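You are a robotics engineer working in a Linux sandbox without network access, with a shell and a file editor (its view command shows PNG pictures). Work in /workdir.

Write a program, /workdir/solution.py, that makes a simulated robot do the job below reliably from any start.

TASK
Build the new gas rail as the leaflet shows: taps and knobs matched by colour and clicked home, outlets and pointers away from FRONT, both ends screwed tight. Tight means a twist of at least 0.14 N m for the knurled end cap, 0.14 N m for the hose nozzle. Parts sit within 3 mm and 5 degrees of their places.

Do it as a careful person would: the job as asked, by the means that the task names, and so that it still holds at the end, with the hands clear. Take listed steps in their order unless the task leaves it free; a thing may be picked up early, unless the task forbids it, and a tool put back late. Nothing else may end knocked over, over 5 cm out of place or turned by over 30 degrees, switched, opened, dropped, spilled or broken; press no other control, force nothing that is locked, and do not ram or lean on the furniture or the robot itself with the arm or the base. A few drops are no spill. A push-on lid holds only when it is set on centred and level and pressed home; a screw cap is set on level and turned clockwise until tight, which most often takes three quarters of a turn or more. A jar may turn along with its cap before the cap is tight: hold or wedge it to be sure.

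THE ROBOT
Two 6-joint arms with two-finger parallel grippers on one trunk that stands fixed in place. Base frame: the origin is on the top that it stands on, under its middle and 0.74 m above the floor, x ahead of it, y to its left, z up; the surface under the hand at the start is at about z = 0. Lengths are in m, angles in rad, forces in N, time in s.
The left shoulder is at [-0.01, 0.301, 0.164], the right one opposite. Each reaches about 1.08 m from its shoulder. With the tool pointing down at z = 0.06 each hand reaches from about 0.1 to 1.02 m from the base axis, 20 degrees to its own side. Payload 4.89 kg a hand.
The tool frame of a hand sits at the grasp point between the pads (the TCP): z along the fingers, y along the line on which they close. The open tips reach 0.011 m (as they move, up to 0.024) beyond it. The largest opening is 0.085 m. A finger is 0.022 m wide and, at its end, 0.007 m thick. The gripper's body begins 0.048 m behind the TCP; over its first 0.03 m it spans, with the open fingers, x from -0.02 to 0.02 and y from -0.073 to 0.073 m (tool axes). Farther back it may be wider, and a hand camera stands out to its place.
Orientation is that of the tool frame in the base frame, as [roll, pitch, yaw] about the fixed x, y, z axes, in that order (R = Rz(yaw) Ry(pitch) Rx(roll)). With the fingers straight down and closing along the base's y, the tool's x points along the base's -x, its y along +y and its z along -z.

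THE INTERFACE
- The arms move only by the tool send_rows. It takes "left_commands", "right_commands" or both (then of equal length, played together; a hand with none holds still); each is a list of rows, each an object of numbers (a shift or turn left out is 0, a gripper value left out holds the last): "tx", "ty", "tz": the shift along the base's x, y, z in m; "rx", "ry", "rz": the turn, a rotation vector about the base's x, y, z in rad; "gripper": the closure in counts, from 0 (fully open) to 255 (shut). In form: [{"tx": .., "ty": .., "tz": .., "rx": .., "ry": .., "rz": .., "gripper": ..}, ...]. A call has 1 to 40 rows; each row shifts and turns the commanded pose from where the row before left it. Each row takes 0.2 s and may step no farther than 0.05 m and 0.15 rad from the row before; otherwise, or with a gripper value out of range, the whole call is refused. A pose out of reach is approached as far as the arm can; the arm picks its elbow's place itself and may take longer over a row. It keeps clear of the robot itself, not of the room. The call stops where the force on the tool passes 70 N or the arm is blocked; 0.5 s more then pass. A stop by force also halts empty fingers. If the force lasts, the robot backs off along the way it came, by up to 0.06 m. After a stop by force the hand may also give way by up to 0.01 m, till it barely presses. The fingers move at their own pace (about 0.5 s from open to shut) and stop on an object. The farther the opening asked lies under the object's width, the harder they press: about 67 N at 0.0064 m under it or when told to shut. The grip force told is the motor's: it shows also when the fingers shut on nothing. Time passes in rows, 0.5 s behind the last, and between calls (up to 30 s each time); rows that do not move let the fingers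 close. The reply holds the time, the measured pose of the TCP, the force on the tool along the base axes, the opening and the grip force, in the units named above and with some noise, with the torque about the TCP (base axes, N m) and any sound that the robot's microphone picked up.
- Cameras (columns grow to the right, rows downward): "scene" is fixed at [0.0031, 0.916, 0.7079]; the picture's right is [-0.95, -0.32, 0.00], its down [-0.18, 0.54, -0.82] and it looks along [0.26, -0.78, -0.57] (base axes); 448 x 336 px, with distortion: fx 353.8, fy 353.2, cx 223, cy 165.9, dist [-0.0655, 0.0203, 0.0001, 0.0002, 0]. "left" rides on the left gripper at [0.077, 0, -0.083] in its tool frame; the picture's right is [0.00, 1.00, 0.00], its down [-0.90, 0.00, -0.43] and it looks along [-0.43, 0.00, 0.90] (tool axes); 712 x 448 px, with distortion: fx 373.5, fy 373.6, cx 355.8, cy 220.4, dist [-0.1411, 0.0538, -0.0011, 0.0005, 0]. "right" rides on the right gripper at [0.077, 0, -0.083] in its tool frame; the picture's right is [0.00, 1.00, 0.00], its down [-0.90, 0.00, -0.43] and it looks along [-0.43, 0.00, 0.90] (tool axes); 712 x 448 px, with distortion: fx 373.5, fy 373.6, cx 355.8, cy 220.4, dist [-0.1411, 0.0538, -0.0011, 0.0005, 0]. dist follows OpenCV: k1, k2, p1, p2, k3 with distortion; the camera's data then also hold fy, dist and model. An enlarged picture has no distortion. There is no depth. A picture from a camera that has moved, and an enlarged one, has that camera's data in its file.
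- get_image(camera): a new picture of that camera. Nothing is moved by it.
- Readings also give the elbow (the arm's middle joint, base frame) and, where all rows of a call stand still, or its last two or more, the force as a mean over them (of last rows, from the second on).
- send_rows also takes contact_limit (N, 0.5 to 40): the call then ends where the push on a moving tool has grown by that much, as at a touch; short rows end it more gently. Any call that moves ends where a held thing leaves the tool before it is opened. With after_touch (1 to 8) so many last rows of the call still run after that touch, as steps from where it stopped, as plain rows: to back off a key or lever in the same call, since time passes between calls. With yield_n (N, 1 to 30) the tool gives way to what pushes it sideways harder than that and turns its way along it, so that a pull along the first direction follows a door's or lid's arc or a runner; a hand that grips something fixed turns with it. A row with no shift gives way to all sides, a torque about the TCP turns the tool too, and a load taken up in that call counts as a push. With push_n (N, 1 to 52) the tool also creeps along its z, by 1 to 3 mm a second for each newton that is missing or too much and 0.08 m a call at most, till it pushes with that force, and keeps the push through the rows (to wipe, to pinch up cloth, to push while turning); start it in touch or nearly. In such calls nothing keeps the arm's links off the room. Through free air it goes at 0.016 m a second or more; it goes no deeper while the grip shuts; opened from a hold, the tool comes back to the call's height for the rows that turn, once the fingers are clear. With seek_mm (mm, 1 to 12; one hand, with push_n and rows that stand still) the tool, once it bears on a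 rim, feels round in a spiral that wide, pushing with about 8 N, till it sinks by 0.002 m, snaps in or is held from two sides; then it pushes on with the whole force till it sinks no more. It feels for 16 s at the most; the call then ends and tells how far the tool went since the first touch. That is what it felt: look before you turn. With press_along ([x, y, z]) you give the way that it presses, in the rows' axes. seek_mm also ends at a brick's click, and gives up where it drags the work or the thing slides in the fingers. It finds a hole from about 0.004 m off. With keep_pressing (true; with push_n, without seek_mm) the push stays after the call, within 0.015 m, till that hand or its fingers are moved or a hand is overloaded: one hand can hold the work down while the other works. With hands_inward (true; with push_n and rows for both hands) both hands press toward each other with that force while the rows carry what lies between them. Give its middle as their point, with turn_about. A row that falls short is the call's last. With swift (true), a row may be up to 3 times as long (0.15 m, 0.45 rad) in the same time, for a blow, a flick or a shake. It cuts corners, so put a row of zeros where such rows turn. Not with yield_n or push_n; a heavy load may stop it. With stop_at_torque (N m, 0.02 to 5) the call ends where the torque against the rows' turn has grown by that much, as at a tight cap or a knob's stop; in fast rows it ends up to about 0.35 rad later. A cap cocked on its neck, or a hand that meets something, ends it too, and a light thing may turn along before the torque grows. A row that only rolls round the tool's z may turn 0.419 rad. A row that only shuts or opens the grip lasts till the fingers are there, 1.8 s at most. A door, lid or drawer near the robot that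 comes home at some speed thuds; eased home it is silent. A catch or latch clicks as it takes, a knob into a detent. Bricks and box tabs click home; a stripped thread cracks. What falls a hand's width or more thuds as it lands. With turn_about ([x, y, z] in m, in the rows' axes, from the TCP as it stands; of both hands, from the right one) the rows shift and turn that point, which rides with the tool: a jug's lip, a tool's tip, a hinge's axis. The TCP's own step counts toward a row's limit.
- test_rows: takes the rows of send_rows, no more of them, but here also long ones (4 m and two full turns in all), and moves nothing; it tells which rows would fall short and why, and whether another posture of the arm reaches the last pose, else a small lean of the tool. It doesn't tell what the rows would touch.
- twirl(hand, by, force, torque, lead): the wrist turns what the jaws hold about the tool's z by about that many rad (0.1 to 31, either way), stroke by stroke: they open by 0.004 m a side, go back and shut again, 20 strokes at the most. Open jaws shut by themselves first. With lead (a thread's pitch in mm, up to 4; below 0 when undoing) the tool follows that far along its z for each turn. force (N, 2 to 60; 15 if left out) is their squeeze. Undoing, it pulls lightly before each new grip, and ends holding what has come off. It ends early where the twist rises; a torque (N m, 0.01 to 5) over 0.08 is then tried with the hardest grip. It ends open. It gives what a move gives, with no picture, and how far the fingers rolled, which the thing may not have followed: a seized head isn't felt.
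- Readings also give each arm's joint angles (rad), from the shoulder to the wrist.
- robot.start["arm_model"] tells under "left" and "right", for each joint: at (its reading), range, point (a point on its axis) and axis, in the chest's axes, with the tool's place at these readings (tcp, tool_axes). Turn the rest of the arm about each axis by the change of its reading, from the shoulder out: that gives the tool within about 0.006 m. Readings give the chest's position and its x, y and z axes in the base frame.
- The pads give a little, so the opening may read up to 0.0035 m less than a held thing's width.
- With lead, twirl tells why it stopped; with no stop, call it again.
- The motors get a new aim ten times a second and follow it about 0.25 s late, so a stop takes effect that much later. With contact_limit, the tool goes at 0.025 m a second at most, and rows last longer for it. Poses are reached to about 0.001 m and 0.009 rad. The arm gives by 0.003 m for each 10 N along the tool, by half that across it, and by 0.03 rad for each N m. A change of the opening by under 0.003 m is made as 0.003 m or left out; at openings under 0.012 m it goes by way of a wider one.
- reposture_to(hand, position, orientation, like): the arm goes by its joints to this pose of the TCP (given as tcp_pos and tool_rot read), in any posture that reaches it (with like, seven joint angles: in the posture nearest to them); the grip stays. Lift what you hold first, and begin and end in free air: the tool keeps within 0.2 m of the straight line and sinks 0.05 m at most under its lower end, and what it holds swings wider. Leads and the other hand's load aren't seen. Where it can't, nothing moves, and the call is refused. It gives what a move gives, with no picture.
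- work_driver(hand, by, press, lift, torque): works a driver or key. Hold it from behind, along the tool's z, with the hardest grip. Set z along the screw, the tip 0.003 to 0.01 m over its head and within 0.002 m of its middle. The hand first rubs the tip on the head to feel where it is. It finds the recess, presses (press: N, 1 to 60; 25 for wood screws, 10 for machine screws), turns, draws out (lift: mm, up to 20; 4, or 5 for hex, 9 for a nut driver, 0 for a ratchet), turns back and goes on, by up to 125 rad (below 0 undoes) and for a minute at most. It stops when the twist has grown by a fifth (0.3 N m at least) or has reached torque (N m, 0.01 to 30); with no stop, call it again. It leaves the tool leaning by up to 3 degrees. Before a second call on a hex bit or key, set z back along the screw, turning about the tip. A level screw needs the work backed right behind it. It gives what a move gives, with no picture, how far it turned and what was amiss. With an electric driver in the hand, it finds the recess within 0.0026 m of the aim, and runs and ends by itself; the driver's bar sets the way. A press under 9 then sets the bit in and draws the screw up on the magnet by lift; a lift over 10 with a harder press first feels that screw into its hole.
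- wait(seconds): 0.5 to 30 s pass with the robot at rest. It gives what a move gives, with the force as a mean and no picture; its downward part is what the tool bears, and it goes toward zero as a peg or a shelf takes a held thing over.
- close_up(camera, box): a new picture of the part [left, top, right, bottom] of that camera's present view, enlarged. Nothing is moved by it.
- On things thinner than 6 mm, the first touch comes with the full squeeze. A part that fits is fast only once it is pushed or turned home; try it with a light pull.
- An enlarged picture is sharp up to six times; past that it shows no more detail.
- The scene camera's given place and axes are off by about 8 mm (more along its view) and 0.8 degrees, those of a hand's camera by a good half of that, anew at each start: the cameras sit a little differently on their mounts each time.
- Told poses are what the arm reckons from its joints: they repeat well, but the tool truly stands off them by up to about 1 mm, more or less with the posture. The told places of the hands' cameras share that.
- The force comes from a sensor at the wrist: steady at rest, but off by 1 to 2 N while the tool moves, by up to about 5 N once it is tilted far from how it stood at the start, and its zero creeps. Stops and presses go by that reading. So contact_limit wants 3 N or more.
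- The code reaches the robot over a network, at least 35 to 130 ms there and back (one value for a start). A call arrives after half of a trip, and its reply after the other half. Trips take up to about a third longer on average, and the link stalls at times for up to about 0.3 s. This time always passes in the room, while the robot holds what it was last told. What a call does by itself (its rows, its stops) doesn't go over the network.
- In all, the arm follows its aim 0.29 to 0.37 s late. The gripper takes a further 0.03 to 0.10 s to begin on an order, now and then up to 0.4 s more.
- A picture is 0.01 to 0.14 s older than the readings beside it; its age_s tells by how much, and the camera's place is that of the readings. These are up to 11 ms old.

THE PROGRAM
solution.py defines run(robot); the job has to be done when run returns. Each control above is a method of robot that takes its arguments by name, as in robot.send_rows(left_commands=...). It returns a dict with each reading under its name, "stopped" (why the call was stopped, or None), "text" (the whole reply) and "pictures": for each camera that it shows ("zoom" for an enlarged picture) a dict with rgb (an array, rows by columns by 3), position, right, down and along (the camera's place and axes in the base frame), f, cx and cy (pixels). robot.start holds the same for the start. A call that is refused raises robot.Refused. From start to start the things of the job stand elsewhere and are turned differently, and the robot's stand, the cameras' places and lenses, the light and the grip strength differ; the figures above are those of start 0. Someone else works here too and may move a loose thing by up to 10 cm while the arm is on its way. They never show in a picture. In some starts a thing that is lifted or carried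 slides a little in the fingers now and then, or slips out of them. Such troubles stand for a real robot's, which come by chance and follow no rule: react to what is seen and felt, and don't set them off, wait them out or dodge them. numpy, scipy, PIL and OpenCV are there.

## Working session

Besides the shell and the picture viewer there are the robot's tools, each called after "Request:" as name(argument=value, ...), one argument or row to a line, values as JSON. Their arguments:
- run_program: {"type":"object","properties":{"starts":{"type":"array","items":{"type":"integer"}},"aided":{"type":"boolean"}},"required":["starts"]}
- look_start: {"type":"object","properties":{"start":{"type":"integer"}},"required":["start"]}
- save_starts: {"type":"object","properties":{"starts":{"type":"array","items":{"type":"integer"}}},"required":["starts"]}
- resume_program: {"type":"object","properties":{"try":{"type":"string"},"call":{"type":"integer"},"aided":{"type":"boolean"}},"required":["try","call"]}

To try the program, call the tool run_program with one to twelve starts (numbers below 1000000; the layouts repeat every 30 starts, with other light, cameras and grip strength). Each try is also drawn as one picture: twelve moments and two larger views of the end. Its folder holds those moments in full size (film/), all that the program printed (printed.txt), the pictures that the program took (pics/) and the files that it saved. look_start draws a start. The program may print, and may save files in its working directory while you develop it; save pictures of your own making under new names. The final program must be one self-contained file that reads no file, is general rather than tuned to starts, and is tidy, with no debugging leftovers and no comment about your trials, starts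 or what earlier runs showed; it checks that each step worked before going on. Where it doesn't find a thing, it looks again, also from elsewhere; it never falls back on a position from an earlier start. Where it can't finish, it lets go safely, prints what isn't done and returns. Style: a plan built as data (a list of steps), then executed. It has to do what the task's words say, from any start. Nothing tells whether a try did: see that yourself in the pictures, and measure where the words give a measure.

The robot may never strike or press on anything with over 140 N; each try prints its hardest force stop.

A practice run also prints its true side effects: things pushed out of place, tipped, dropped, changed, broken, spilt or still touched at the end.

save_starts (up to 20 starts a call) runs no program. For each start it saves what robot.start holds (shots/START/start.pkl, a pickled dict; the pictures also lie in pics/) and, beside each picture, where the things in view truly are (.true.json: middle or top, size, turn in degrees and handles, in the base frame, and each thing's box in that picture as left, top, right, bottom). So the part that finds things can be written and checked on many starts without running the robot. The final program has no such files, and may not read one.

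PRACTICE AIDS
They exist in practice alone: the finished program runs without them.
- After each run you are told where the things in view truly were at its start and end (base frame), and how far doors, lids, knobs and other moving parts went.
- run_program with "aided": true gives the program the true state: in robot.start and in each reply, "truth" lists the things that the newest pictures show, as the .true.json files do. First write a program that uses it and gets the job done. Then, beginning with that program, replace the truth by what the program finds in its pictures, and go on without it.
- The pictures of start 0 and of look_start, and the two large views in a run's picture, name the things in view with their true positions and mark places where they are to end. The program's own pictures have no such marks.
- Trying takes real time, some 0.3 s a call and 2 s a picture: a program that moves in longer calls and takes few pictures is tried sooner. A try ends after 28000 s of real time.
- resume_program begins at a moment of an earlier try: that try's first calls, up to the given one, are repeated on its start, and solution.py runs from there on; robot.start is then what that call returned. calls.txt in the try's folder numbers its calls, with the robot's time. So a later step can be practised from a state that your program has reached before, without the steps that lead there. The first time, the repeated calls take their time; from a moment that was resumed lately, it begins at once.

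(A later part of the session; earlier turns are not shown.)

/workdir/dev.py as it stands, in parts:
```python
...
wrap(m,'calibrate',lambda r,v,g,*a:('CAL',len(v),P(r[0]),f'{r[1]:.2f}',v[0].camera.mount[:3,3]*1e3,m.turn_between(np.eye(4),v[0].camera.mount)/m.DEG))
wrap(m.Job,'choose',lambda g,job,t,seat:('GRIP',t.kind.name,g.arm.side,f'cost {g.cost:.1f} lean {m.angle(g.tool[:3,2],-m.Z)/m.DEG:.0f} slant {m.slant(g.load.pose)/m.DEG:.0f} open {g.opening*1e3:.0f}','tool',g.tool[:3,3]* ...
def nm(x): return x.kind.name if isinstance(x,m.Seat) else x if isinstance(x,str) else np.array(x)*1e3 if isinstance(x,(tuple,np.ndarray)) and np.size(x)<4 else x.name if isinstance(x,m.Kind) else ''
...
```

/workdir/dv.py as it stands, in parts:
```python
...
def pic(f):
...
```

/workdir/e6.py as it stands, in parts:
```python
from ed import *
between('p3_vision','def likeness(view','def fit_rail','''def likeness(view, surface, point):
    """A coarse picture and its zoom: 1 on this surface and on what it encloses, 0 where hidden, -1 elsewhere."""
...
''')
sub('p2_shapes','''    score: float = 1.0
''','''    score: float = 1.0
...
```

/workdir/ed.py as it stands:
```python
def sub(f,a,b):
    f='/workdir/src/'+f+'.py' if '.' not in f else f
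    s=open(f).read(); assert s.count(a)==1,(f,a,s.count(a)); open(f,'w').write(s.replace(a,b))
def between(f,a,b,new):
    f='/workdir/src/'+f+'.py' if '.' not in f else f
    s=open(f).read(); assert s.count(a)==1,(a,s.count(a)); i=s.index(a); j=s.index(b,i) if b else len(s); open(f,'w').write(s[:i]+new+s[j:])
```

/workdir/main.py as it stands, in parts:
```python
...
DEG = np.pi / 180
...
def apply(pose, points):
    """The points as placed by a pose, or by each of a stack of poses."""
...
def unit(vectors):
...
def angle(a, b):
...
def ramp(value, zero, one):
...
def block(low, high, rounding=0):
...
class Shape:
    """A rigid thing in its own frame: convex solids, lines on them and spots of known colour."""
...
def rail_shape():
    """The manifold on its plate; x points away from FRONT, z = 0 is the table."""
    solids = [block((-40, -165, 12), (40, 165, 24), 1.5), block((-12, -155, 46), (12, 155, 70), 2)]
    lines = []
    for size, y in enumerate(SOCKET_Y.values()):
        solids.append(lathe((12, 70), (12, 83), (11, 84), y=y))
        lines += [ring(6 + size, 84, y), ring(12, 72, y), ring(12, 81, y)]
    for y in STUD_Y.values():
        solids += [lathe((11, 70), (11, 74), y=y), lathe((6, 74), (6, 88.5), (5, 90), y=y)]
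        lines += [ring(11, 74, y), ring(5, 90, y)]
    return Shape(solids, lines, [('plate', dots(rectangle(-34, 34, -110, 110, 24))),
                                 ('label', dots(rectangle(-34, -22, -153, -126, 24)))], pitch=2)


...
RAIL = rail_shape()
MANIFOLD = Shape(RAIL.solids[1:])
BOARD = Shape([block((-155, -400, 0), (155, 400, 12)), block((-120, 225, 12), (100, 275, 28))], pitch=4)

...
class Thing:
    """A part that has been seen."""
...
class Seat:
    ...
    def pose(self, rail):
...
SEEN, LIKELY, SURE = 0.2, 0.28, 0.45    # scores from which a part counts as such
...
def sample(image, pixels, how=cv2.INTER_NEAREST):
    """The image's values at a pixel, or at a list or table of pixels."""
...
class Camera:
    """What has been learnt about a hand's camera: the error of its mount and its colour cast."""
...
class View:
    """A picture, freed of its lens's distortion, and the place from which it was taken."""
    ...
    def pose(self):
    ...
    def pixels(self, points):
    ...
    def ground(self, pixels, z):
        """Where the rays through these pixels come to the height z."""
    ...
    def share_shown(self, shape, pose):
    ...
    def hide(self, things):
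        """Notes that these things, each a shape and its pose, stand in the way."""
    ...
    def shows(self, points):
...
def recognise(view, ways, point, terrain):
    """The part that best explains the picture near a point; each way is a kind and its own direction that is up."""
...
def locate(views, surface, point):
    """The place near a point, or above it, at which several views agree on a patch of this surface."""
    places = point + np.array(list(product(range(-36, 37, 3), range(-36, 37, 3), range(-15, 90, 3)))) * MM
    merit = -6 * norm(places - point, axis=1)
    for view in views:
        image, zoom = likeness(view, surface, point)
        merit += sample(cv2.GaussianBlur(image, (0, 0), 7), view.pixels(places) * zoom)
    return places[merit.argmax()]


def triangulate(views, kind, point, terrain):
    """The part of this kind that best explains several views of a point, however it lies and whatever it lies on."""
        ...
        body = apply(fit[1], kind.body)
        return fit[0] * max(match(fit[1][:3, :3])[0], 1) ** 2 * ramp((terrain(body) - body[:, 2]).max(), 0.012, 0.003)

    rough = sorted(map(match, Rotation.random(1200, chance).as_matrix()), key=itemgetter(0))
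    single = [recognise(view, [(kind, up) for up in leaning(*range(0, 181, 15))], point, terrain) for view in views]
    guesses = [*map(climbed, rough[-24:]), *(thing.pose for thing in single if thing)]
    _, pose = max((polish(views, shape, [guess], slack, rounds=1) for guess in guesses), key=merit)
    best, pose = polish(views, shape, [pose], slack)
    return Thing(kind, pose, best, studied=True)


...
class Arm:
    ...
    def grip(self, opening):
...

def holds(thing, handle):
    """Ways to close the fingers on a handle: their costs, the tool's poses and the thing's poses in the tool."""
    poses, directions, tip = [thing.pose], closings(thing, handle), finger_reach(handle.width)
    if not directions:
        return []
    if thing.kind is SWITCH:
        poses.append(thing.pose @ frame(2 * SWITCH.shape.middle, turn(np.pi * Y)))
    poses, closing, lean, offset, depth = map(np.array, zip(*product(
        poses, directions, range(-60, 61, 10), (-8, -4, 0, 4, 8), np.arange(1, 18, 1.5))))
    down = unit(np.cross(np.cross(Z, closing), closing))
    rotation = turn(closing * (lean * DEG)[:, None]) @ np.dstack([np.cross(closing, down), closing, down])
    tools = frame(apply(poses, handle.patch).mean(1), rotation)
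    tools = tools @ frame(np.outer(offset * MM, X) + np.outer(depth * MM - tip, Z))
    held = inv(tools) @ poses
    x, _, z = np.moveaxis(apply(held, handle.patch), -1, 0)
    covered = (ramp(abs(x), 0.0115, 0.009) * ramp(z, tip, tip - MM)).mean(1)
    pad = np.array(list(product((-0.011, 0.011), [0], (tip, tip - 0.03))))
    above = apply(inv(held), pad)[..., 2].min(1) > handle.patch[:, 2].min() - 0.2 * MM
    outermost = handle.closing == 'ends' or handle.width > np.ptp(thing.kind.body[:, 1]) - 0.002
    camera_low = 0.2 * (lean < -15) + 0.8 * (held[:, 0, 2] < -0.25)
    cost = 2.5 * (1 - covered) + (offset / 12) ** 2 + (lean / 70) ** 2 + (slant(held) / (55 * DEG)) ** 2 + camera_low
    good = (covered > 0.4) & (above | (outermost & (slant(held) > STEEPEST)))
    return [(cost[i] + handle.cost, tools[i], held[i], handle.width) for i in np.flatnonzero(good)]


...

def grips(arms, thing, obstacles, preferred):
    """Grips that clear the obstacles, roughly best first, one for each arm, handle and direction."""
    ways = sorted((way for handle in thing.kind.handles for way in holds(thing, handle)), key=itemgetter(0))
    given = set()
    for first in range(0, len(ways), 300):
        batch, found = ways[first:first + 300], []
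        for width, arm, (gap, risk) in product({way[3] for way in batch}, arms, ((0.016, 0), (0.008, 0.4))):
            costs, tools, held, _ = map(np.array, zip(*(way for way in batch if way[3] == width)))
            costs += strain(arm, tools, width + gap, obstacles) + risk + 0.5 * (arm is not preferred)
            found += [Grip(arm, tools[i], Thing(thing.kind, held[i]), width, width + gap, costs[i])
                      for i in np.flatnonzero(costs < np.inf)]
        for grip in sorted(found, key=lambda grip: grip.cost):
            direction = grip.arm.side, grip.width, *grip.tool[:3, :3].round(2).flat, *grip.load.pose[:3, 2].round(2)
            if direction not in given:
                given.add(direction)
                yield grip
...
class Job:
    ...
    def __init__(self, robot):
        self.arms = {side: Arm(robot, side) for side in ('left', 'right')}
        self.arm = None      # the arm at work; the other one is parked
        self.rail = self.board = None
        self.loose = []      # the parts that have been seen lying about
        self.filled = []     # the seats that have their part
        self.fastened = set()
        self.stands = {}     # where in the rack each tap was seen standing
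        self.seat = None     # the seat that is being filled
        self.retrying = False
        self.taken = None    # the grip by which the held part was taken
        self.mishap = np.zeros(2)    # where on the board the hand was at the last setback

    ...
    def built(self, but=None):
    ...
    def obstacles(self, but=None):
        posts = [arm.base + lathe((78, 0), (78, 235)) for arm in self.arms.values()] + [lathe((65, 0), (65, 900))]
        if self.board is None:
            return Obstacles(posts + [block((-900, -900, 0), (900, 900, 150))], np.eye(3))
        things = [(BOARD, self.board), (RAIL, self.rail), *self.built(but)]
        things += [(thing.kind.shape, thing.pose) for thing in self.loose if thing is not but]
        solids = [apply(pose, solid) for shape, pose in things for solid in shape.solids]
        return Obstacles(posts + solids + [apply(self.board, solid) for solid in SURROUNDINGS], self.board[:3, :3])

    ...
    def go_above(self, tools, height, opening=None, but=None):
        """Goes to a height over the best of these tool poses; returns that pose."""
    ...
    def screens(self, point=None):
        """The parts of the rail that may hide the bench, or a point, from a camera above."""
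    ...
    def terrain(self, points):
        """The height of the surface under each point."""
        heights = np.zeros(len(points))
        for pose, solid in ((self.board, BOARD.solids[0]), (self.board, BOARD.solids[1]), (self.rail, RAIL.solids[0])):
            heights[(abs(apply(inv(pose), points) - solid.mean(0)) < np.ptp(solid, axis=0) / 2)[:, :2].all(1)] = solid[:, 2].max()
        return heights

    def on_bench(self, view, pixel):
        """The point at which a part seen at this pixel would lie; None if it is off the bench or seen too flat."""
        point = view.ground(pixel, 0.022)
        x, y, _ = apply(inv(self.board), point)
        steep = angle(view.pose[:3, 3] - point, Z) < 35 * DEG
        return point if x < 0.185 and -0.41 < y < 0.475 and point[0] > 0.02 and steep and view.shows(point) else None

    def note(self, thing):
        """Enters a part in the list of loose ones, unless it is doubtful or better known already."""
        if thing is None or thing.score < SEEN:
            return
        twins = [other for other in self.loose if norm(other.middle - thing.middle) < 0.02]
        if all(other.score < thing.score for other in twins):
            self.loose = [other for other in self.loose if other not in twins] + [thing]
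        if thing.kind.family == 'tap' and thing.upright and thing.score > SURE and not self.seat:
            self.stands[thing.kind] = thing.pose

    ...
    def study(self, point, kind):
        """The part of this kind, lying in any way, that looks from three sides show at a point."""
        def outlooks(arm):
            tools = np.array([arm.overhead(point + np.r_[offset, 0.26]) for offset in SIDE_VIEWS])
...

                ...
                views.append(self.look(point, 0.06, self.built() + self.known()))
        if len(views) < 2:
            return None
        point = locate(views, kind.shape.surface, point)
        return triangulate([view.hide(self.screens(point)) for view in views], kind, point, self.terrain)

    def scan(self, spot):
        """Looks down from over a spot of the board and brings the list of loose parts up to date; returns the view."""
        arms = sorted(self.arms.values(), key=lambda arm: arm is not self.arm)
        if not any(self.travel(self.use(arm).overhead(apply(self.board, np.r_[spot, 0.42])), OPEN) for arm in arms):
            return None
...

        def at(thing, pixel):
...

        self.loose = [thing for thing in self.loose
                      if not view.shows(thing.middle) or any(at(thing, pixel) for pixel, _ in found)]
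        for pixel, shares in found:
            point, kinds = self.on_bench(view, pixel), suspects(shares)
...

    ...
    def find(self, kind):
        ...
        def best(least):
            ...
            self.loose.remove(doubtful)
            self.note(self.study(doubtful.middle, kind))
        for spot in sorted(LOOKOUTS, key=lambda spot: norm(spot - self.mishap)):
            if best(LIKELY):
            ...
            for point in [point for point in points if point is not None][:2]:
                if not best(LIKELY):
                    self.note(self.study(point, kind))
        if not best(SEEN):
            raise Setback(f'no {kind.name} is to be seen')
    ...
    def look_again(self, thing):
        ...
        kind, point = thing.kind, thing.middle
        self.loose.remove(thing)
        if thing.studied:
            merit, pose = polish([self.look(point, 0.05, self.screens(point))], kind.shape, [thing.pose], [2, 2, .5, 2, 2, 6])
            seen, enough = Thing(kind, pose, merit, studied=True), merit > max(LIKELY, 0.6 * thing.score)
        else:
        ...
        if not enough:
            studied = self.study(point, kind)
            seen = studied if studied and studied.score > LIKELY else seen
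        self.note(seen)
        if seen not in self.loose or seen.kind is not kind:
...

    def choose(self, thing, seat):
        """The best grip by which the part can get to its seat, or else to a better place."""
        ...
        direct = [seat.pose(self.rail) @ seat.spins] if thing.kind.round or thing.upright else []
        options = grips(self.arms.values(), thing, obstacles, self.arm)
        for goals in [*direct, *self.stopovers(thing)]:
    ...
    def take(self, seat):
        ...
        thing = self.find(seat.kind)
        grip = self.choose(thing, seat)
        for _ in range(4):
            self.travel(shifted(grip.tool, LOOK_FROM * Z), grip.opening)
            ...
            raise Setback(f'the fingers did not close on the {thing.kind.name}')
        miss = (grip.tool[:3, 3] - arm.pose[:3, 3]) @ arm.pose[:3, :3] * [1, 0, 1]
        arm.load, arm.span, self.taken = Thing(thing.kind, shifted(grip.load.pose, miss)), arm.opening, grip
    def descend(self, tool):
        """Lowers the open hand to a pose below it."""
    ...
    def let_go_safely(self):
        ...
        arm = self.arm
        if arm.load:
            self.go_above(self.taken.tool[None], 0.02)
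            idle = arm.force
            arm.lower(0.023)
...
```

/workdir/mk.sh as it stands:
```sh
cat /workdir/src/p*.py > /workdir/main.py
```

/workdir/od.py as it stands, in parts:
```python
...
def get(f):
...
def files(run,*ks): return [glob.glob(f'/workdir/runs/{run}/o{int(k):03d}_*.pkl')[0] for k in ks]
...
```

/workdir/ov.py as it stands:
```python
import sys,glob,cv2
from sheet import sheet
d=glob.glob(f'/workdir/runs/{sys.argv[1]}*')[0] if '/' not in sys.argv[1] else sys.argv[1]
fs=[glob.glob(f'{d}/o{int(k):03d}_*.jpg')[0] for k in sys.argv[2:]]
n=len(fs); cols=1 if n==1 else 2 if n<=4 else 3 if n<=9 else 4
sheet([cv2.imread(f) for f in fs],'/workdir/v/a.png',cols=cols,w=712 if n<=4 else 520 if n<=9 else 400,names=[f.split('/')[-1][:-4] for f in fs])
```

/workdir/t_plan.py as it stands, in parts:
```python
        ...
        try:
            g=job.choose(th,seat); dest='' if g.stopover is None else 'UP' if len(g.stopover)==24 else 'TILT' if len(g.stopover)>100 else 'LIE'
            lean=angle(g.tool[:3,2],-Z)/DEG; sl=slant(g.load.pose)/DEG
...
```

```bash
cd /workdir; for s in 53 54; do echo == $s; grep -h '!!\|STUDY\|GRIP' runs/020_start$s/log.txt | grep -v 'lean [01] slant [01].*False' | sed 's/  */ /g; s/ [0-9.]*s$//; s/#[0-9]* //' | cut -c1-170 | head -22; done; grep -B4 "^ *522.*Setback" runs/020_start53/log.txt | sed 's/  */ /g' | cut -c1-210; echo; grep 'switch\|scan' runs/020_start46/log.txt | grep -v JUNK | sed 's/  */ /g' | cut -c1-130 | grep -v '== \(ins\|put\)\|FIT\|GRIP'
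```

```text
== 53
 81.2 GRIP hose nozzle left cost 2.4 lean 30 slant 61 open 43 tool [359.6 375.4 39.7] hold [-3.8 -0. 18.4] [0.87, -0.0, -0.49] stopover False
 102.2 GRIP hose nozzle left cost 2.3 lean 30 slant 60 open 43 tool [358.4 374.3 39.6] hold [-3.8 -0. 18.4] [0.87, 0.0, -0.5] stopover False
 112.7 !! DROP hose nozzle [468. 171.7 78.8]
 116.8 !! Setback: the hose nozzle slipped out of the fingers
 181.4 STUDY hose nozzle 0.64 [487.9 165.6 19.2] tilt88 z>-89 x>-178 o069 o070 o071 TRUE hose nozzle [ 0.1 -14.6 0.8] y1.0 t88
 181.4 GRIP hose nozzle left cost 4.9 lean 40 slant 90 open 65 tool [476.9 151.8 32.6] hold [ 0.2 -14. 17.2] [0.0, 1.0, -0.0] stopover 48
 208.8 GRIP hose nozzle left cost 4.6 lean 10 slant 90 open 65 tool [480. 151.2 37.1] hold [-4.2 14. 18.5] [0.0, -1.0, 0.0] stopover 48
 247.0 STUDY hose nozzle 0.63 [225.9 -29.1 25.4] tilt87 z>-89 x>5 o074 o075 o076 TRUE hose nozzle [ 0.1 -13.9 0.6] y-1.0 t86
 247.0 GRIP hose nozzle left cost 2.2 lean 30 slant 57 open 43 tool [226.1 -41.6 39.4] hold [-3.8 -0. 18.4] [0.84, -0.0, -0.55] stopover False
 272.2 GRIP hose nozzle left cost 2.1 lean 30 slant 57 open 43 tool [225.4 -41.8 39.5] hold [-3.8 0. 18.4] [0.83, 0.0, -0.55] stopover False
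 354.2 GRIP end cap left cost 0.8 lean 10 slant 10 open 42 tool [296.9 359. 39. ] hold [-4. 0. 15.4] [0.17, 0.0, -0.98] stopover False
 360.3 GRIP end cap left cost 0.8 lean 10 slant 10 open 42 tool [295.9 358.3 39. ] hold [-4. -0. 15.4] [0.17, -0.0, -0.98] stopover False
 459.9 !! DROP blue tap [353. 106.7 137.5]
 463.9 !! Setback: the blue tap slipped out of the fingers
 487.4 STUDY blue tap 0.63 [376.8 69.4 26.3] tilt101 z>-1 x>89 o094 o095 o096 TRUE small gas ta [ 6.2 7.6 -1.3] y179.0 t101
 487.4 GRIP blue tap left cost 4.3 lean 15 slant 90 open 77 tool [386.2 72.2 40.5] hold [ 0.2 6.5 16.1] [-0.0, -1.0, -0.0] stopover 48
 515.1 GRIP blue tap left cost 4.3 lean 15 slant 90 open 77 tool [385.7 72.5 40.4] hold [ 0.2 6.5 16.1] [0.0, -1.0, -0.0] stopover 48
 522.1 !! Setback: the fingers met something on their way down
 560.8 STUDY blue tap 0.63 [376.6 69.5 26.4] tilt101 z>-1 x>89 o115 o116 o117 TRUE small gas ta [ 6.4 7.5 -1.4] y178.0 t101
 560.8 GRIP blue tap left cost 4.4 lean 15 slant 90 open 77 tool [386.1 72.3 40.6] hold [ 0.2 6.5 16.1] [-0.0, -1.0, 0.0] stopover 48
 587.2 GRIP blue tap left cost 5.0 lean 13 slant 90 open 77 tool [385.7 77.6 40.7] hold [ 8.2 6.5 16. ] [-0.0, -1.0, -0.0] stopover 48
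 594.4 !! Setback: the fingers met something on their way down
== 54
 84.8 GRIP hose nozzle left cost 2.8 lean 30 slant 59 open 43 tool [459.1 282.7 41. ] hold [ 3.8 0. 19.9] [-0.86, 0.0, -0.52] stopover False
 99.4 GRIP hose nozzle left cost 2.8 lean 30 slant 59 open 43 tool [458.9 282.5 40.9] hold [ 3.8 -0. 19.9] [-0.86, 0.0, -0.51] stopover False
 105.8 !! Setback: the fingers did not close on the hose nozzle
 132.0 STUDY hose nozzle 0.61 [428.4 219.7 26.3] tilt90 z>-21 x>-110 o053 o054 o055 TRUE hose nozzle [12.6 -4.7 -0.3] y-111.0 t90
 132.0 GRIP hose nozzle left cost 3.1 lean 30 slant 60 open 43 tool [440.8 215. 41.7] hold [ 3.8 0. 19.9] [-0.87, -0.0, -0.49] stopover False
 153.9 GRIP hose nozzle left cost 3.0 lean 30 slant 60 open 43 tool [441. 214.7 41.5] hold [ 3.8 -0. 19.9] [-0.86, 0.0, -0.5] stopover False
 252.3 !! DROP end cap [483.9 299.2 80.4]
 256.5 !! Setback: the end cap slipped out of the fingers
 275.2 STUDY end cap 0.21 [556.7 237.2 12.6] tilt92 z>-179 x>-179 o067 o068 o069 JUNK
 306.5 STUDY end cap 0.35 [559. 354.8 14.2] tilt103 z>-180 x>-180 o077 o078 o079 JUNK
 306.5 !! Setback: there is no way to take the end cap
 338.0 STUDY end cap 0.21 [556.8 230. 12.7] tilt92 z>180 x>-180 o086 o087 o088 JUNK
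 371.0 STUDY end cap 0.36 [558.5 371.8 14.8] tilt104 z>180 x>-180 o095 o096 o097 JUNK
 371.0 !! Setback: there is no way to take the end cap
 402.1 STUDY end cap 0.22 [556.6 206.2 13.1] tilt93 z>177 x>-180 o104 o105 o106 JUNK
 434.3 STUDY end cap 0.25 [556.7 209.1 13. ] tilt92 z>179 x>177 o114 o115 o116 JUNK
 457.2 STUDY end cap 0.61 [484.5 298.8 23.2] tilt0 z>44 x>2 o118 o119 o120 TRUE knurled end [-0.5 1.2 -0.2] y134.0 t0
 796.4 !! DROP blue knob [ 468.3 -129.4 104.6]
 800.6 !! Setback: the blue knob slipped out of the fingers
 822.4 STUDY blue knob 0.66 [ 468.9 -129.1 20.3] tilt2 z>-178 x>-155 o150 o151 o152 TRUE small contro [-0.9 -0.9 4.7] y114.0 t0
 866.6 !! NO PRESS
 923.5 !! NO PRESS
 518.8 #355 . l 4 [ -0.4 0.1 -54.8] 0.01 25 -> [386.2 72.4 75.3] F [0.9 0.8 1. ] Tz 0.02 w 77.2 0 q 1.97 
 520.1 #356 . l 7 [ 0. 0. -34.9] 0.00 cont=6 -> [386.3 72.4 69.1] F [2. 0.6 2.3] Tz 0.0 w 77.2 0 q 1.97 the force on the tool changed by as much as was asked
 521.1 #357 . l 6 [ 0. 0. -28.7] 0.00 cont=6 -> [386.5 72.4 68.9] F [2.3 0.6 1.7] Tz 0.0 w 77.2 0 q 1.97 the force on the tool changed by as much as was asked
 522.1 #358 . l 6 [ 0. 0. -28.5] 0.00 cont=6 -> [386.4 72.3 69. ] F [1.9 0.7 2.7] Tz 0.01 w 77.5 0 q 1.97 the force on the tool changed by as much as was asked
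 522.1 #358 !! Setback: the fingers met something on their way down

 21.4 #15 == scan [ 50. -220.]
 27.4 #20 ID ignition switch 0.80 [ 250.9 -160.5 17.6] tilt0 z>95 x>-0 1 o006 TRUE ignition swi [ 0.1 -0.5 0.4] y-179.0 t0 1.0s
 27.4 #21 ID ignition switch 0.84 [ 360.8 -222.5 17.6] tilt0 z>159 x>-0 1 o007 TRUE ignition swi [ 0.2 -0.5 0.4] y-179.0 t0 1.1s
 27.4 #26 == scan [ -80. -200.]
 62.5 #49 == scan [ 50. 100.]
 68.1 #55 ID ignition switch 0.76 [510.3 91.7 17.6] tilt0 z>126 x>1 1 o023 TRUE ignition swi [ 0.7 -0.7 0.4] y60.0 t0 1.3s
 68.1 #65 == scan [ 50. 370.]
 123.3 #93 == scan [ 80. -69.4]
 335.8 #220 == scan [ 80. 148.8]
 467.3 #311 == scan [ 78.8 120.8]
 522.1 #342 == scan [ 80. 163.2]
 575.7 #373 == scan [ 80. 192.1]
 587.0 #386 == scan [ 80. 250.]
 825.7 #526 == scan [ 80. 250.]
 833.1 #539 == scan [ 80. 100.]
 872.0 #564 == scan [ 66.2 153.3]
 885.5 #577 == scan [ 80. 100.]
1092.0 #719 ID ignition switch 0.77 [ 249.2 -161.1 17.6] tilt0 z>-4 x>-1 1 o175 TRUE ignition swi [1.8 0.1 0.4] y-179.0 t0 0.8s
1127.7 #747 ID ignition switch 0.76 [510.3 91.1 17.6] tilt0 z>-15 x>-0 1 o178 TRUE ignition swi [ 0.7 -0.1 0.4] y60.0 t0 1.0s
1154.0 #771 == scan [ 80. 100.]
1157.8 #779 == scan [-70. 100.]
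1165.3 #789 == study [ 344.2 -112.9 22. ] ignition switch
1180.4 #798 == scan [ 80. 250.]
1198.5 #812 == study [457. 495.1 22. ] ignition switch
1215.4 #822 == study [426.1 493.9 22. ] ignition switch
1239.6 #833 == scan [-70. 250.]
1255.7 #847 == scan [ 80. 370.]
1264.0 #861 == study [426.6 499.9 22. ] ignition switch
1280.5 #871 == study [455.1 495.3 22. ] ignition switch
1305.0 #882 == scan [ 80. -70.]
1323.7 #886 ID ignition switch 0.80 [ 360.9 -222.7 17.6] tilt0 z>-123 x>1 1 o241 TRUE ignition swi [ 0.1 -0.3 0.4] y-179.0 t0 0.8s
1328.3 #890 ID ignition switch 0.77 [ 360.3 -222.7 17.6] tilt0 z>-35 x>1 1 o242 TRUE ignition swi [ 0.7 -0.3 0.4] y-179.0 t0 0.8s
```

```bash
cd /workdir; grep -v ' \. ' runs/020_start54/log.txt | sed -n '/^ 256.5/,/^ 275.2 .*STUDY/p' | sed 's/  */ /g' | cut -c1-170; python ov.py 020_start53 94 95 96; cp v/a.png v/b.png; ls runs/020_start54/pics | sed -n '170,200p' | tr '\n' ' '
```

```text
 256.5 #189 !! Setback: the end cap slipped out of the fingers
 256.5 #189 == recover
 257.6 #190 == scan [ 80. 169.4]
 261.2 #194 ID end cap 0.61 [485.9 298.8 23.1] tilt0 z>13 x>-1 1 o061 TRUE knurled end [-1.9 1.2 -0.1] y134.0 t0 0.2s
 261.2 #195 ID end cap 0.09 [368.5 274.9 37.4] tilt88 z>-90 x>91 1 o062 JUNK 0.6s
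 261.2 #196 ID end cap 0.08 [444.5 363.7 39.1] tilt0 z>69 x>-0 1 o063 TRUE small gas ta [-2.5 24.3 7.9] y0.0 t0 0.4s
 261.2 #197 ID none [397.5 398.3 22. ] 1 o064 JUNK 0.2s
 261.2 #198 ID none [394.1 358.8 22. ] 1 o065 JUNK 0.2s
 261.2 #198 == put_on end cap
 266.6 #201 RAIL 0.82 [372.3 128.3 -0. ] [ 0.6 -0.3 0. ] -0.02 0.1s
 266.6 #202 FIT examine end cap 0.01 d [-0.2 -0. -2.7] [-0. -0.3 0. ] o066
 266.6 #202 == study [485.9 298.8 23.1] end cap
 275.2 #211 id 0.15 1.5s
 275.2 #211 id 0.16 1.5s
 275.2 #211 id None 0.7s
 275.2 #211 STUDY end cap 0.21 [556.7 237.2 12.6] tilt92 z>-179 x>-179 o067 o068 o069 JUNK 10.6s
232_left.png 233_zoom.json 233_zoom.png 236_zoom.json 236_zoom.png 240_zoom.json 240_zoom.png 243_zoom.json 243_zoom.png 247_left.json 247_left.png 248_zoom.json 248_zoom.png 249_zoom.json 249_zoom.png 250_zoom.json 250_zoom.png 251_zoom.json 251_zoom.png 252_zoom.json 252_zoom.png 253_zoom.json 253_zoom.png 257_zoom.json 257_zoom.png 260_zoom.json 260_zoom.png 264_zoom.json 264_zoom.png 267_zoom.json 267_zoom.png 
```

View /workdir/v/b.png

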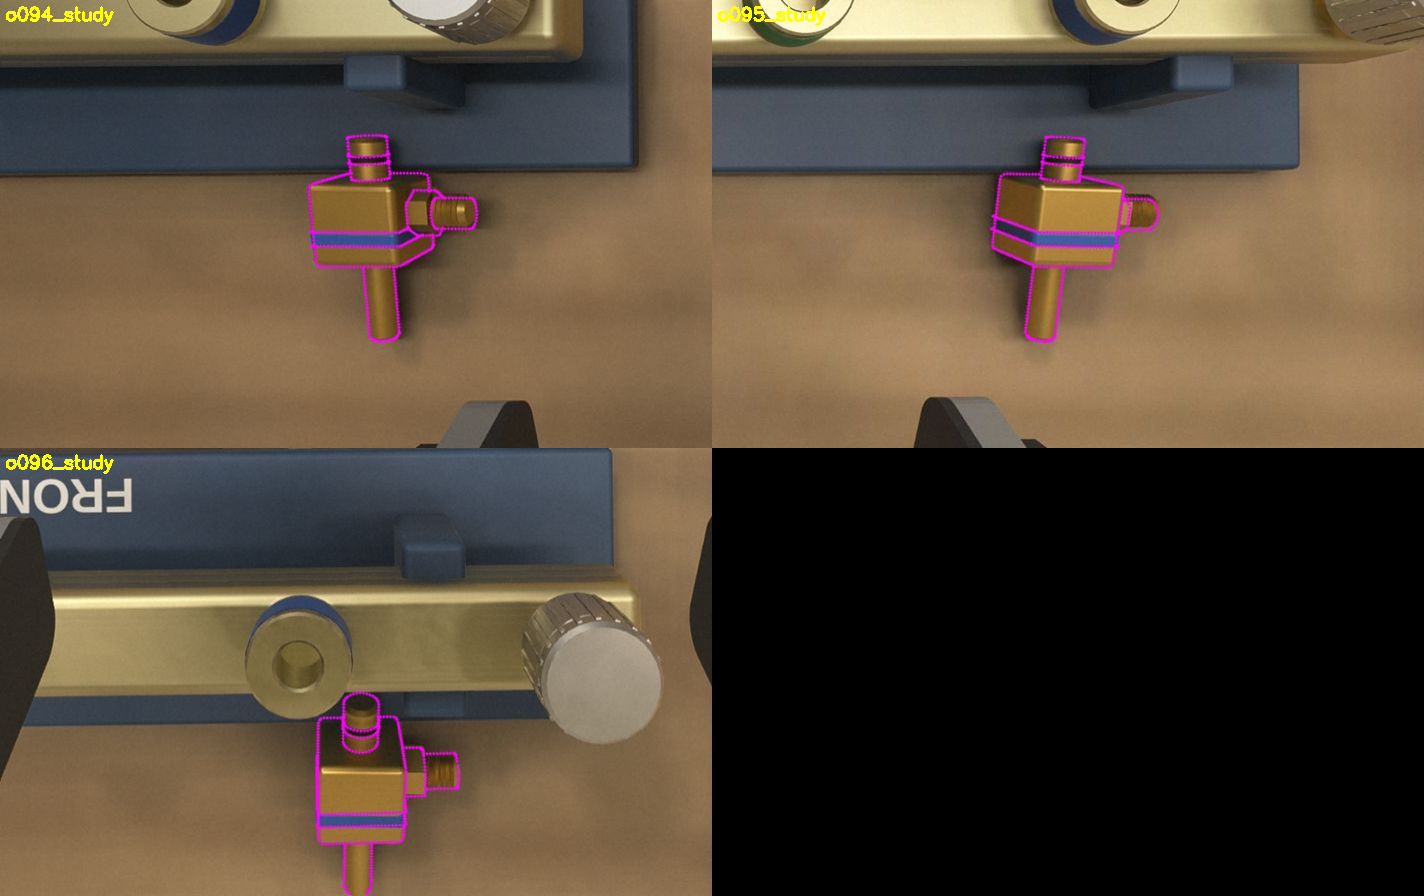

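```bash
cd /workdir; python ov.py 020_start54 67 68 69 118
```

```text
(no output)
```

View /workdir/v/a.png

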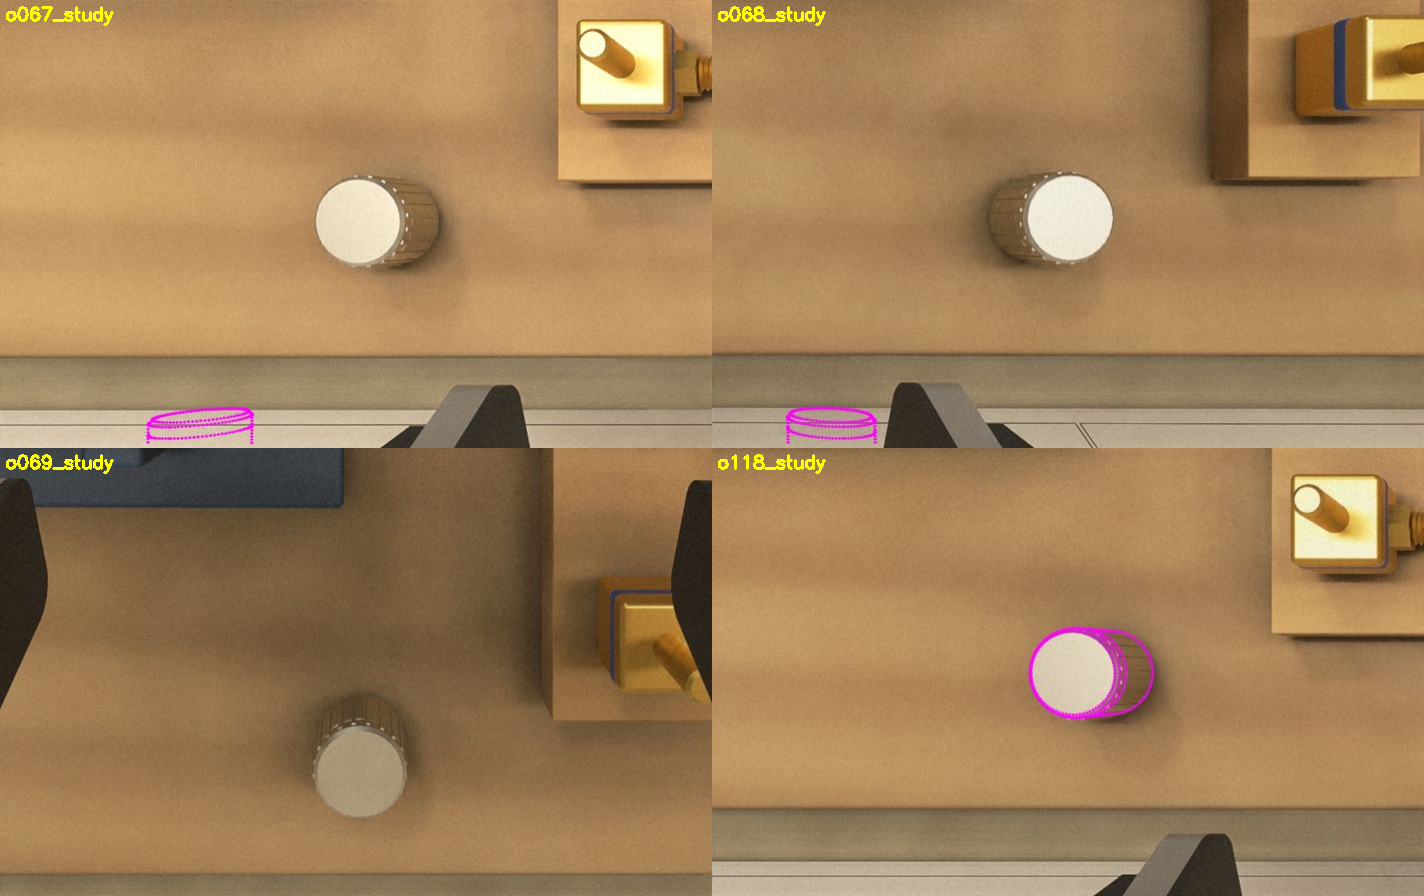

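```bash
cd /workdir; sed -n '/^ 606.5 .*STUDY/,/^ 688.0 .*Setback/p' runs/020_start41/log.txt | sed 's/  */ /g' | cut -c1-230 | head -24; cat > t_post.py <<'E'
from od import *
D=[get(f) for f in files('020_start53',94,95,96)]
rail=D[0]['rail']
def tri(obs):
    A=[];b=[]
    for k,px in obs:
        v=D[k]['view']; e=v.pose[:3,3]; r=unit(v.ground(np.array(px,float),0)-e); P=np.eye(3)-np.outer(r,r); A.append(P); b.append(P@e)
    return apply(inv(rail),np.linalg.lstsq(np.vstack(A),np.concatenate(b),rcond=None)[0])*1e3
print(tri([(0,(345,88)),(1,(1178-712,88))]),tri([(0,(402,88)),(1,(1233-712,88))]),tri([(0,(465,107)),(1,(1137-712,107))]))
v=D[2]['view']
for px,z in (((403,545-448),.056),((463,545-448),.056),((403,578-448),.056),((398,517-448),.024)): print(apply(inv(rail),v.ground(np.array(px,float),z))*1e3)
E
python t_post.py; cat st.py
```

```text
 606.5 #421 STUDY green tap 0.68 [186.2 217.7 22.1] tilt121 z>120 x>-7 o110 o111 o112 TRUE medium gas t [ 3.8 4.3 -9.1] y49.0 t120 21.0s
 634.1 #423 . l 17 [ 83.7 79. 446. ] 0.44 0 -> [299.3 294.1 620. ] F [-0.2 0. -0.5] Tz -0.01 w 85.2 0 q -0.04 
 634.1 #424 GRIP green tap left cost 6.3 lean 29 slant 127 open 42 tool [181.3 211.9 35.6] hold [ 0. 0. 15.5] [0.8, 0.0, 0.6] stopover 48 2.5s
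 638.6 #426 . l 17 [-118. -82.2 -494.4] 0.86 131 -> [181.1 212.5 125.5] F [-0.2 -0.5 1. ] Tz -0.02 w 41.7 0 q 0.3 
 638.6 #427 FIT look_again green tap 0.70 d [-0.1 -0.8 0.1] [ 0.4 -1.1 0.6] o113
 645.5 #429 . l 17 [118.7 81.6 494.5] 0.86 0 -> [300.5 293.8 620.1] F [-0.2 -0.2 -0.2] Tz -0.02 w 84.9 0 q -0.04 
 645.5 #430 oracle right hand would fall short: row 17, 18, 19, 20, 21 (row 17: the arm would meet the other arm; short by 0.011 m and 0.017 rad; no clear posture reaches the last pose from here)
 645.5 #431 GRIP green tap left cost 6.3 lean 30 slant 127 open 42 tool [181.1 210.9 35.6] hold [-0. -0. 15.5] [0.8, -0.0, 0.61] stopover 48 2.6s
 650.0 #433 . l 17 [-119.4 -82.9 -494.5] 0.86 131 -> [181.2 211.6 125.4] F [-0.4 -0.7 0.1] Tz -0.03 w 42.0 0 q 0.34 
 650.0 #434 FIT look_again green tap 0.69 d [0.3 0.1 0.1] [ 0.1 -0.5 0.2] o114
 657.2 #436 . l 17 [118.6 82.5 494.6] 0.86 0 -> [299.5 293.5 619.6] F [ 0.1 -0.1 -0.3] Tz -0.02 w 85.2 0 q -0.04 
 657.2 #437 oracle right hand would fall short: row 17, 18, 19, 20, 21 (row 17: the arm would meet the other arm; short by 0.012 m and 0.035 rad; no clear posture reaches the last pose from here)
 657.2 #438 GRIP green tap left cost 6.4 lean 31 slant 128 open 42 tool [181.4 210.9 35.6] hold [-0. 0. 15.5] [0.79, 0.0, 0.61] stopover 48 2.8s
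 661.5 #440 . l 17 [-118.1 -82.6 -494. ] 0.86 131 -> [181.5 211.5 126. ] F [-0.7 -0.7 0.6] Tz -0.05 w 42.0 0 q 0.35 
 661.5 #441 FIT look_again green tap 0.70 d [-0.3 0.2 0.1] [-0.1 -0.3 -0. ] o115
 668.5 #443 . l 17 [118.3 82.6 494. ] 0.86 0 -> [299.7 292.9 620.1] F [ 0.2 -0.2 -0.6] Tz -0.01 w 85.2 0 q -0.03 
 668.5 #444 oracle right hand would fall short: row 17, 18, 19, 20, 21 (row 17: the arm would meet the other arm; short by 0.012 m and 0.035 rad; no clear posture reaches the last pose from here)
 668.5 #445 GRIP green tap left cost 6.4 lean 31 slant 128 open 42 tool [181.1 211. 35.7] hold [ 0. 0. 15.5] [0.79, -0.0, 0.61] stopover 48 2.5s
 672.8 #447 . l 17 [-118.6 -81.9 -494.4] 0.86 131 -> [181.4 212. 125.6] F [-0.4 -0.5 0.2] Tz -0.03 w 41.1 0 q 0.34 
 672.8 #448 FIT look_again green tap 0.69 d [ 0. -0.3 0.1] [ 0.1 -0.2 0.2] o116
 679.6 #450 . l 17 [118.4 82.1 494.4] 0.86 0 -> [299.5 293.2 619.6] F [-0.2 -0.7 -0.3] Tz -0.02 w 85.2 0 q -0.03 
 679.6 #451 oracle right hand would fall short: row 17, 18, 19, 20, 21 (row 17: the arm would meet the other arm; short by 0.013 m and 0.035 rad; no clear posture reaches the last pose from here)
 679.6 #452 GRIP green tap left cost 6.4 lean 31 slant 128 open 42 tool [181.1 210.7 35.7] hold [ 0. 0. 15.5] [0.79, 0.0, 0.61] stopover 48 2.3s
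 684.1 #454 . l 18 [-118.4 -82.5 -548.9] 0.86 131 -> [181.6 210.9 71.6] F [-1.2 -0.5 0.2] Tz -0.08 w 41.1 0 q 0.35 
[ 21.3 101.5  61.8] [ 21.3 115.8  61.5] [ 21.4 115.8  24.1]
[-20.1 101.1  56. ]
[-19.9 116.5  56. ]
[-11.7 101.   56. ]
[-20.5 101.8  24. ]
from tum import *
for name,near,_ in cases(sys.argv[1])[int(sys.argv[2])::2]:
    D=[get(f) for f in near]; views=[d['view'] for d in D]; views=views[:1]+views[2:] if len(views)>3 else views
    for v,d in zip([d['view'] for d in D],D):
        v.free[:]=0; v.free[3:-3,3:-3]=1; v.hide([(hand_shape(d['opening']),d['tool'])])
    kind=BY[D[0]['kind']]; t0=time.process_time()
    p=D[0]['point'].copy(); p[2]=.022; p=locate(views,kind.shape.surface,p)
    if p[2]<.06: [v.hide([(MANIFOLD,D[0]['rail'])]) for v in views]
    t=triangulate(views,kind,p,fake(D[0]['rail'],D[0]['board']).terrain); pose=t.pose
    tr=D[-1]['true']; c=apply(pose,(kind.shape.points.min(0)+kind.shape.points.max(0))/2)
    if t.score<.5 or norm(c-tr['centre'])>.0035 or abs(angle(pose[:3,2],Z)/DEG-tr['tilt'])>4: print(name,f"s{t.score:.2f} tilt {angle(pose[:3,2],Z)/DEG:.0f}/{tr['tilt']}",(c-tr['centre'])*1e3,np.array([score(v,kind.shape,pose) for v in views]).round(2).tolist() if t.score<.5 else '',f'{time.process_time()-t0:.1f}s',flush=True)
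    pickle.dump(pose,open(f'v/st_{name}.pkl','wb'))
```

```bash
cd /workdir; python - <<'E'
from ed import *
sub('p2_shapes',"""    lines = []
    for size, y in enumerate""","""    solids += [block((-21.5, y - 7.5, 24), (21.5, y + 7.5, 62), 1.5) for y in (-108.5, 108.5)]
    lines = []
    for size, y in enumerate""")
sub('p3_vision',"""        merit += sample(cv2.GaussianBlur(image, (0, 0), 7), view.pixels(places) * zoom)
""","""        patches = cv2.GaussianBlur(image, (0, 0), 7) - 0.8 * cv2.GaussianBlur(image, (0, 0), 22)
        merit += sample(patches, view.pixels(places) * zoom)
""")
sub('p3_vision',"""    return Thing(kind, pose, best, studied=True)
""","""    shown = max(view.share_shown(shape, pose) for view in views)
    return Thing(kind, pose, best * ramp(shown, 0.3, 0.8), studied=True)
""")
between('p6_job',"        if len(views) < 2:","    def scan(","""        if len(views) < 2:
            return None
        for place in locate(views, kind.shape.surface, point), point:
            thing = triangulate([view.hide(self.screens(place)) for view in views], kind, place, self.terrain)
            if thing.score > LIKELY and self.in_bounds(thing.middle):
                return thing
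        return None

""")
between('p6_job',"    def on_bench(","    def note(",'''    def in_bounds(self, point):
        x, y, _ = apply(inv(self.board), point)
        return x < 0.18 and -0.41 < y < 0.475 and point[0] > 0.02

    def on_bench(self, view, pixel):
        """The point at which a part seen at this pixel would lie; None if it is off the bench or seen too flat."""
        point = view.ground(pixel, 0.022)
        steep = angle(view.pose[:3, 3] - point, Z) < 35 * DEG
        return point if self.in_bounds(point) and steep and view.shows(point) else None

''')
sub('p6_job',"""        self.loose = [thing for thing in self.loose
                      if not view.shows(thing.middle) or any(at(thing, pixel) for pixel, _ in found)]
""","""        def gone(thing):
            in_plain_view = self.on_bench(view, view.pixels(thing.middle)) is not None
            return in_plain_view and not any(at(thing, pixel) for pixel, _ in found)

        self.loose = [thing for thing in self.loose if not gone(thing)]
""")
sub('p6_job',"""            self.note(self.study(doubtful.middle, kind))
""","""            self.note(self.study(doubtful.middle, kind) or (doubtful if doubtful.score > SURE else None))
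        studied = []
""")
sub('p6_job',"""                if not best(LIKELY):
                    self.note(self.study(point, kind))
""","""                if not best(LIKELY) and all(norm(point - other) > 0.025 for other in studied):
                    studied.append(point)
                    self.note(self.study(point, kind))
""")
sub('p6_job',"""            studied = self.study(point, kind)
            seen = studied if studied and studied.score > LIKELY else seen
""","""            seen = self.study(point, kind) or seen
""")
# failed grips
sub('p5_grips','''def holds(thing, handle):''','''def alike(tools, tool):
    """Which of these tool poses put the fingers about where that one does."""
    near = norm(tools[:, :3, 3] - tool[:3, 3], axis=1) < 0.015
    return near & (abs(tools[:, :3, 1] @ tool[:3, 1]) > 0.9) & (tools[:, :3, 2] @ tool[:3, 2] > 0.95)


def holds(thing, handle, failed):''')
sub('p5_grips',"""    good = (covered""","""    cost += sum(2 * alike(tools, tool) for tool in failed)
    good = (covered""")
sub('p5_grips',"def grips(arms, thing, obstacles, preferred):","def grips(arms, thing, obstacles, preferred, failed):")
sub('p5_grips',"holds(thing, handle)), key","holds(thing, handle, failed)), key")
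sub('p6_job',"""        self.mishap = np.zeros(2)""","""        self.failed = []     # the tool's poses of grips that came to nothing
        self.mishap = np.zeros(2)""")
sub('p6_job',"def choose(self, thing, seat):","def choose(self, thing, seat, arms):")
sub('p6_job',"grips(self.arms.values(), thing, obstacles, self.arm)","grips(arms, thing, obstacles, self.arm, self.failed)")
sub('p6_job',"""        grip = self.choose(thing, seat)
        for _""","""        grip = self.choose(thing, seat, self.arms.values())
        for _""")
sub('p6_job',"""            grip = self.choose(thing, seat)
""","""            grip = self.choose(thing, seat, [grip.arm])
""")
sub('p6_job',"""        self.loose.remove(thing)
        self.descend(grip.tool)
""","""        self.loose.remove(thing)
        self.failed.append(grip.tool)
        self.descend(grip.tool)
""")
sub('p6_job',"""        miss = (grip.tool""","""        self.failed.pop()
        miss = (grip.tool""")
sub('p6_job',"""        if arm.load:
            self.go_above(self.taken""","""        if arm.load:
            self.failed.append(self.taken.tool)
            self.go_above(self.taken""")
sub('dev.py',"lambda g,job,t,seat:","lambda g,job,t,seat,_:")
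sub('t_plan.py',"job.choose(th,seat)","job.choose(th,seat,job.arms.values())")
E
sh mk.sh; cat t_rail.py | head -30; (for f in tap cap; do python st.py $f 0; done > v/st0.txt 2>&1 &) ; for f in tap cap; do python st.py $f 1; done > v/st1.txt 2>&1; sleep 20; cat v/st0.txt v/st1.txt
```

```text
from od import *
import re
for run in sorted(glob.glob('runs/01[678]_*')):
    out=[]
    for f in sorted(glob.glob(run+'/pics/*[lr]*t.json')):
        if 'true' in f: continue
        j=json.load(open(f))
        if abs(j['position'][2]-.47)>.004 or j['along'][2]>-.99: continue
        v=View(pic(f[:-5]+'.png'),Camera()); v.hide([(hand_shape(OPEN),tool_of(v))])
        r=[]
        for b in (.8,.5):
            fits=sorted([(round(s,2),round(np.arctan2(p[1,0],p[0,0])/DEG)) for s,p in (fit_rail(v,RAIL,g,5,(4,3,2,1.5,1,.7,.5)) for g in (slide(v,RAIL,g,20,2.5)[1] for g in rail_guesses(v,b)) if v.share_shown(RAIL,g)>.9)])[::-1]
            r.append(' '.join(f'{a:.2f}@{b}' for a,b in fits))
        out.append('/'.join(r))
    print(run[5:],' | '.join(out[:4]))
1.6 s0.49 tilt 88/87 [ 0.6  0.5 -0.3] [0.61, 0.35, 0.5] 11.7s
23.6 s0.18 tilt 64/180 [ 1.1 -2.3  3.6] [0.12, 0.41, 0.02] 11.9s
```

```bash
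cd /workdir; (for f in knob nozzle; do python st.py $f 0; done > v/st0.txt 2>&1 &) ; for f in knob nozzle; do python st.py $f 1; done > v/st1.txt 2>&1; sleep 10; cat v/st0.txt v/st1.txt; sed -i "s#runs/01\[678\]_\*#runs/019_*#" t_rail.py; python t_rail.py | cut -c1-200; python - <<'E'
from od import *
d=get(files('019_start29',29)[0]); j=Job.__new__(Job); j.rail,j.board=d['rail'],d['board']
t=recognise(d['view'],[(CAP,u) for u in CAP.rests],d['point'],j.terrain); print(t.score,t.middle*1e3)
v=View(pic(sorted(glob.glob('runs/019_start29/pics/*right.png'))[2]),Camera())
E
```

```text
23.5 s0.45 tilt 90/90 [ 1.4  1.5 -1.1] [0.52, 0.28, 0.54] 17.6s
8.4 s0.44 tilt 162/132 [-1.7  2.5 -1.4] [0.36, 0.27, 0.67] 16.1s
16.7 s0.11 tilt 28/80 [-19.7  31.4  10.3] [0.25, 0.04, 0.03] 20.4s
4.7 s0.47 tilt 77/79 [-1.   0.8 -0.6] [0.44, 0.61, 0.34] 20.7s
019_start27 0.67@0 0.20@-180/0.67@0 0.20@-180 | 0.69@0 0.21@180/0.69@0 0.21@180
019_start28 0.76@0 0.23@180/0.76@0 0.23@180 | 0.75@0 0.22@-180/0.74@0 0.22@-180
019_start29 0.73@0 0.22@180/0.73@0 0.22@-180 | 0.72@-1 0.22@179/0.72@-1 0.22@179
019_start32 0.72@0 0.21@180/0.72@0 0.22@180 | 0.73@0 0.22@-180/ | 0.73@0 0.22@-180/
019_start43 0.72@0 0.21@180/0.72@-1 0.21@179 | 0.71@0 0.21@-180/0.72@0 0.21@-180
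019_start49 0.71@0 0.21@-180/0.71@0 0.21@-180 | 0.72@1 0.21@-179/0.72@1 0.21@-179 | 0.61@1 0.20@-179/0.63@1 0.21@-179
0.517212324758301 [418.2 429.1  23.1]
```

```bash
cd /workdir; python - <<'E'
from ed import *
sub('p2_shapes',"""    solids += [block((-21.5, y - 7.5, 24), (21.5, y + 7.5, 62), 1.5) for y in (-108.5, 108.5)]
""","")
sub('p2_shapes',"""MANIFOLD = Shape(RAIL.solids[1:])
""","""PLATE = Shape(RAIL.solids[:1])
MANIFOLD = Shape(RAIL.solids[1:] + [block((-22, y - 8, 24), (22, y + 8, 62)) for y in (-108.5, 108.5)])    # with its posts
""")
sub('p6_job',"(BOARD, self.board), (RAIL, self.rail), *self.built(but)]","(BOARD, self.board), (PLATE, self.rail), (MANIFOLD, self.rail), *self.built(but)]")
sub('p6_job',"(self.rail, RAIL.solids[0])","(self.rail, PLATE.solids[0])")
E
sh mk.sh; echo "dict(most=5,nozzle=0,cap=.7,tap=0,switch=.4,knob=1,press=0,far=.95)" > inject.txt; python -c "import dev"; rm -f log.txt; python t_plan.py 0 3 7 21 | cut -c1-250
```

```text
3 3 nozzle:l c3.6 l30 s60 g16 
7 3 nozzle:l c2.5 l50 s40 g16  | knob:r c1.2 l10 s10 g16 
21 6 nozzle:l c4.0 l20 s70v g16 TILT | cap:r c1.5 l0 s0 g16  | switch:l c1.8 l0 s0 g16  | knob:l c1.4 l0 s0 g16 
```

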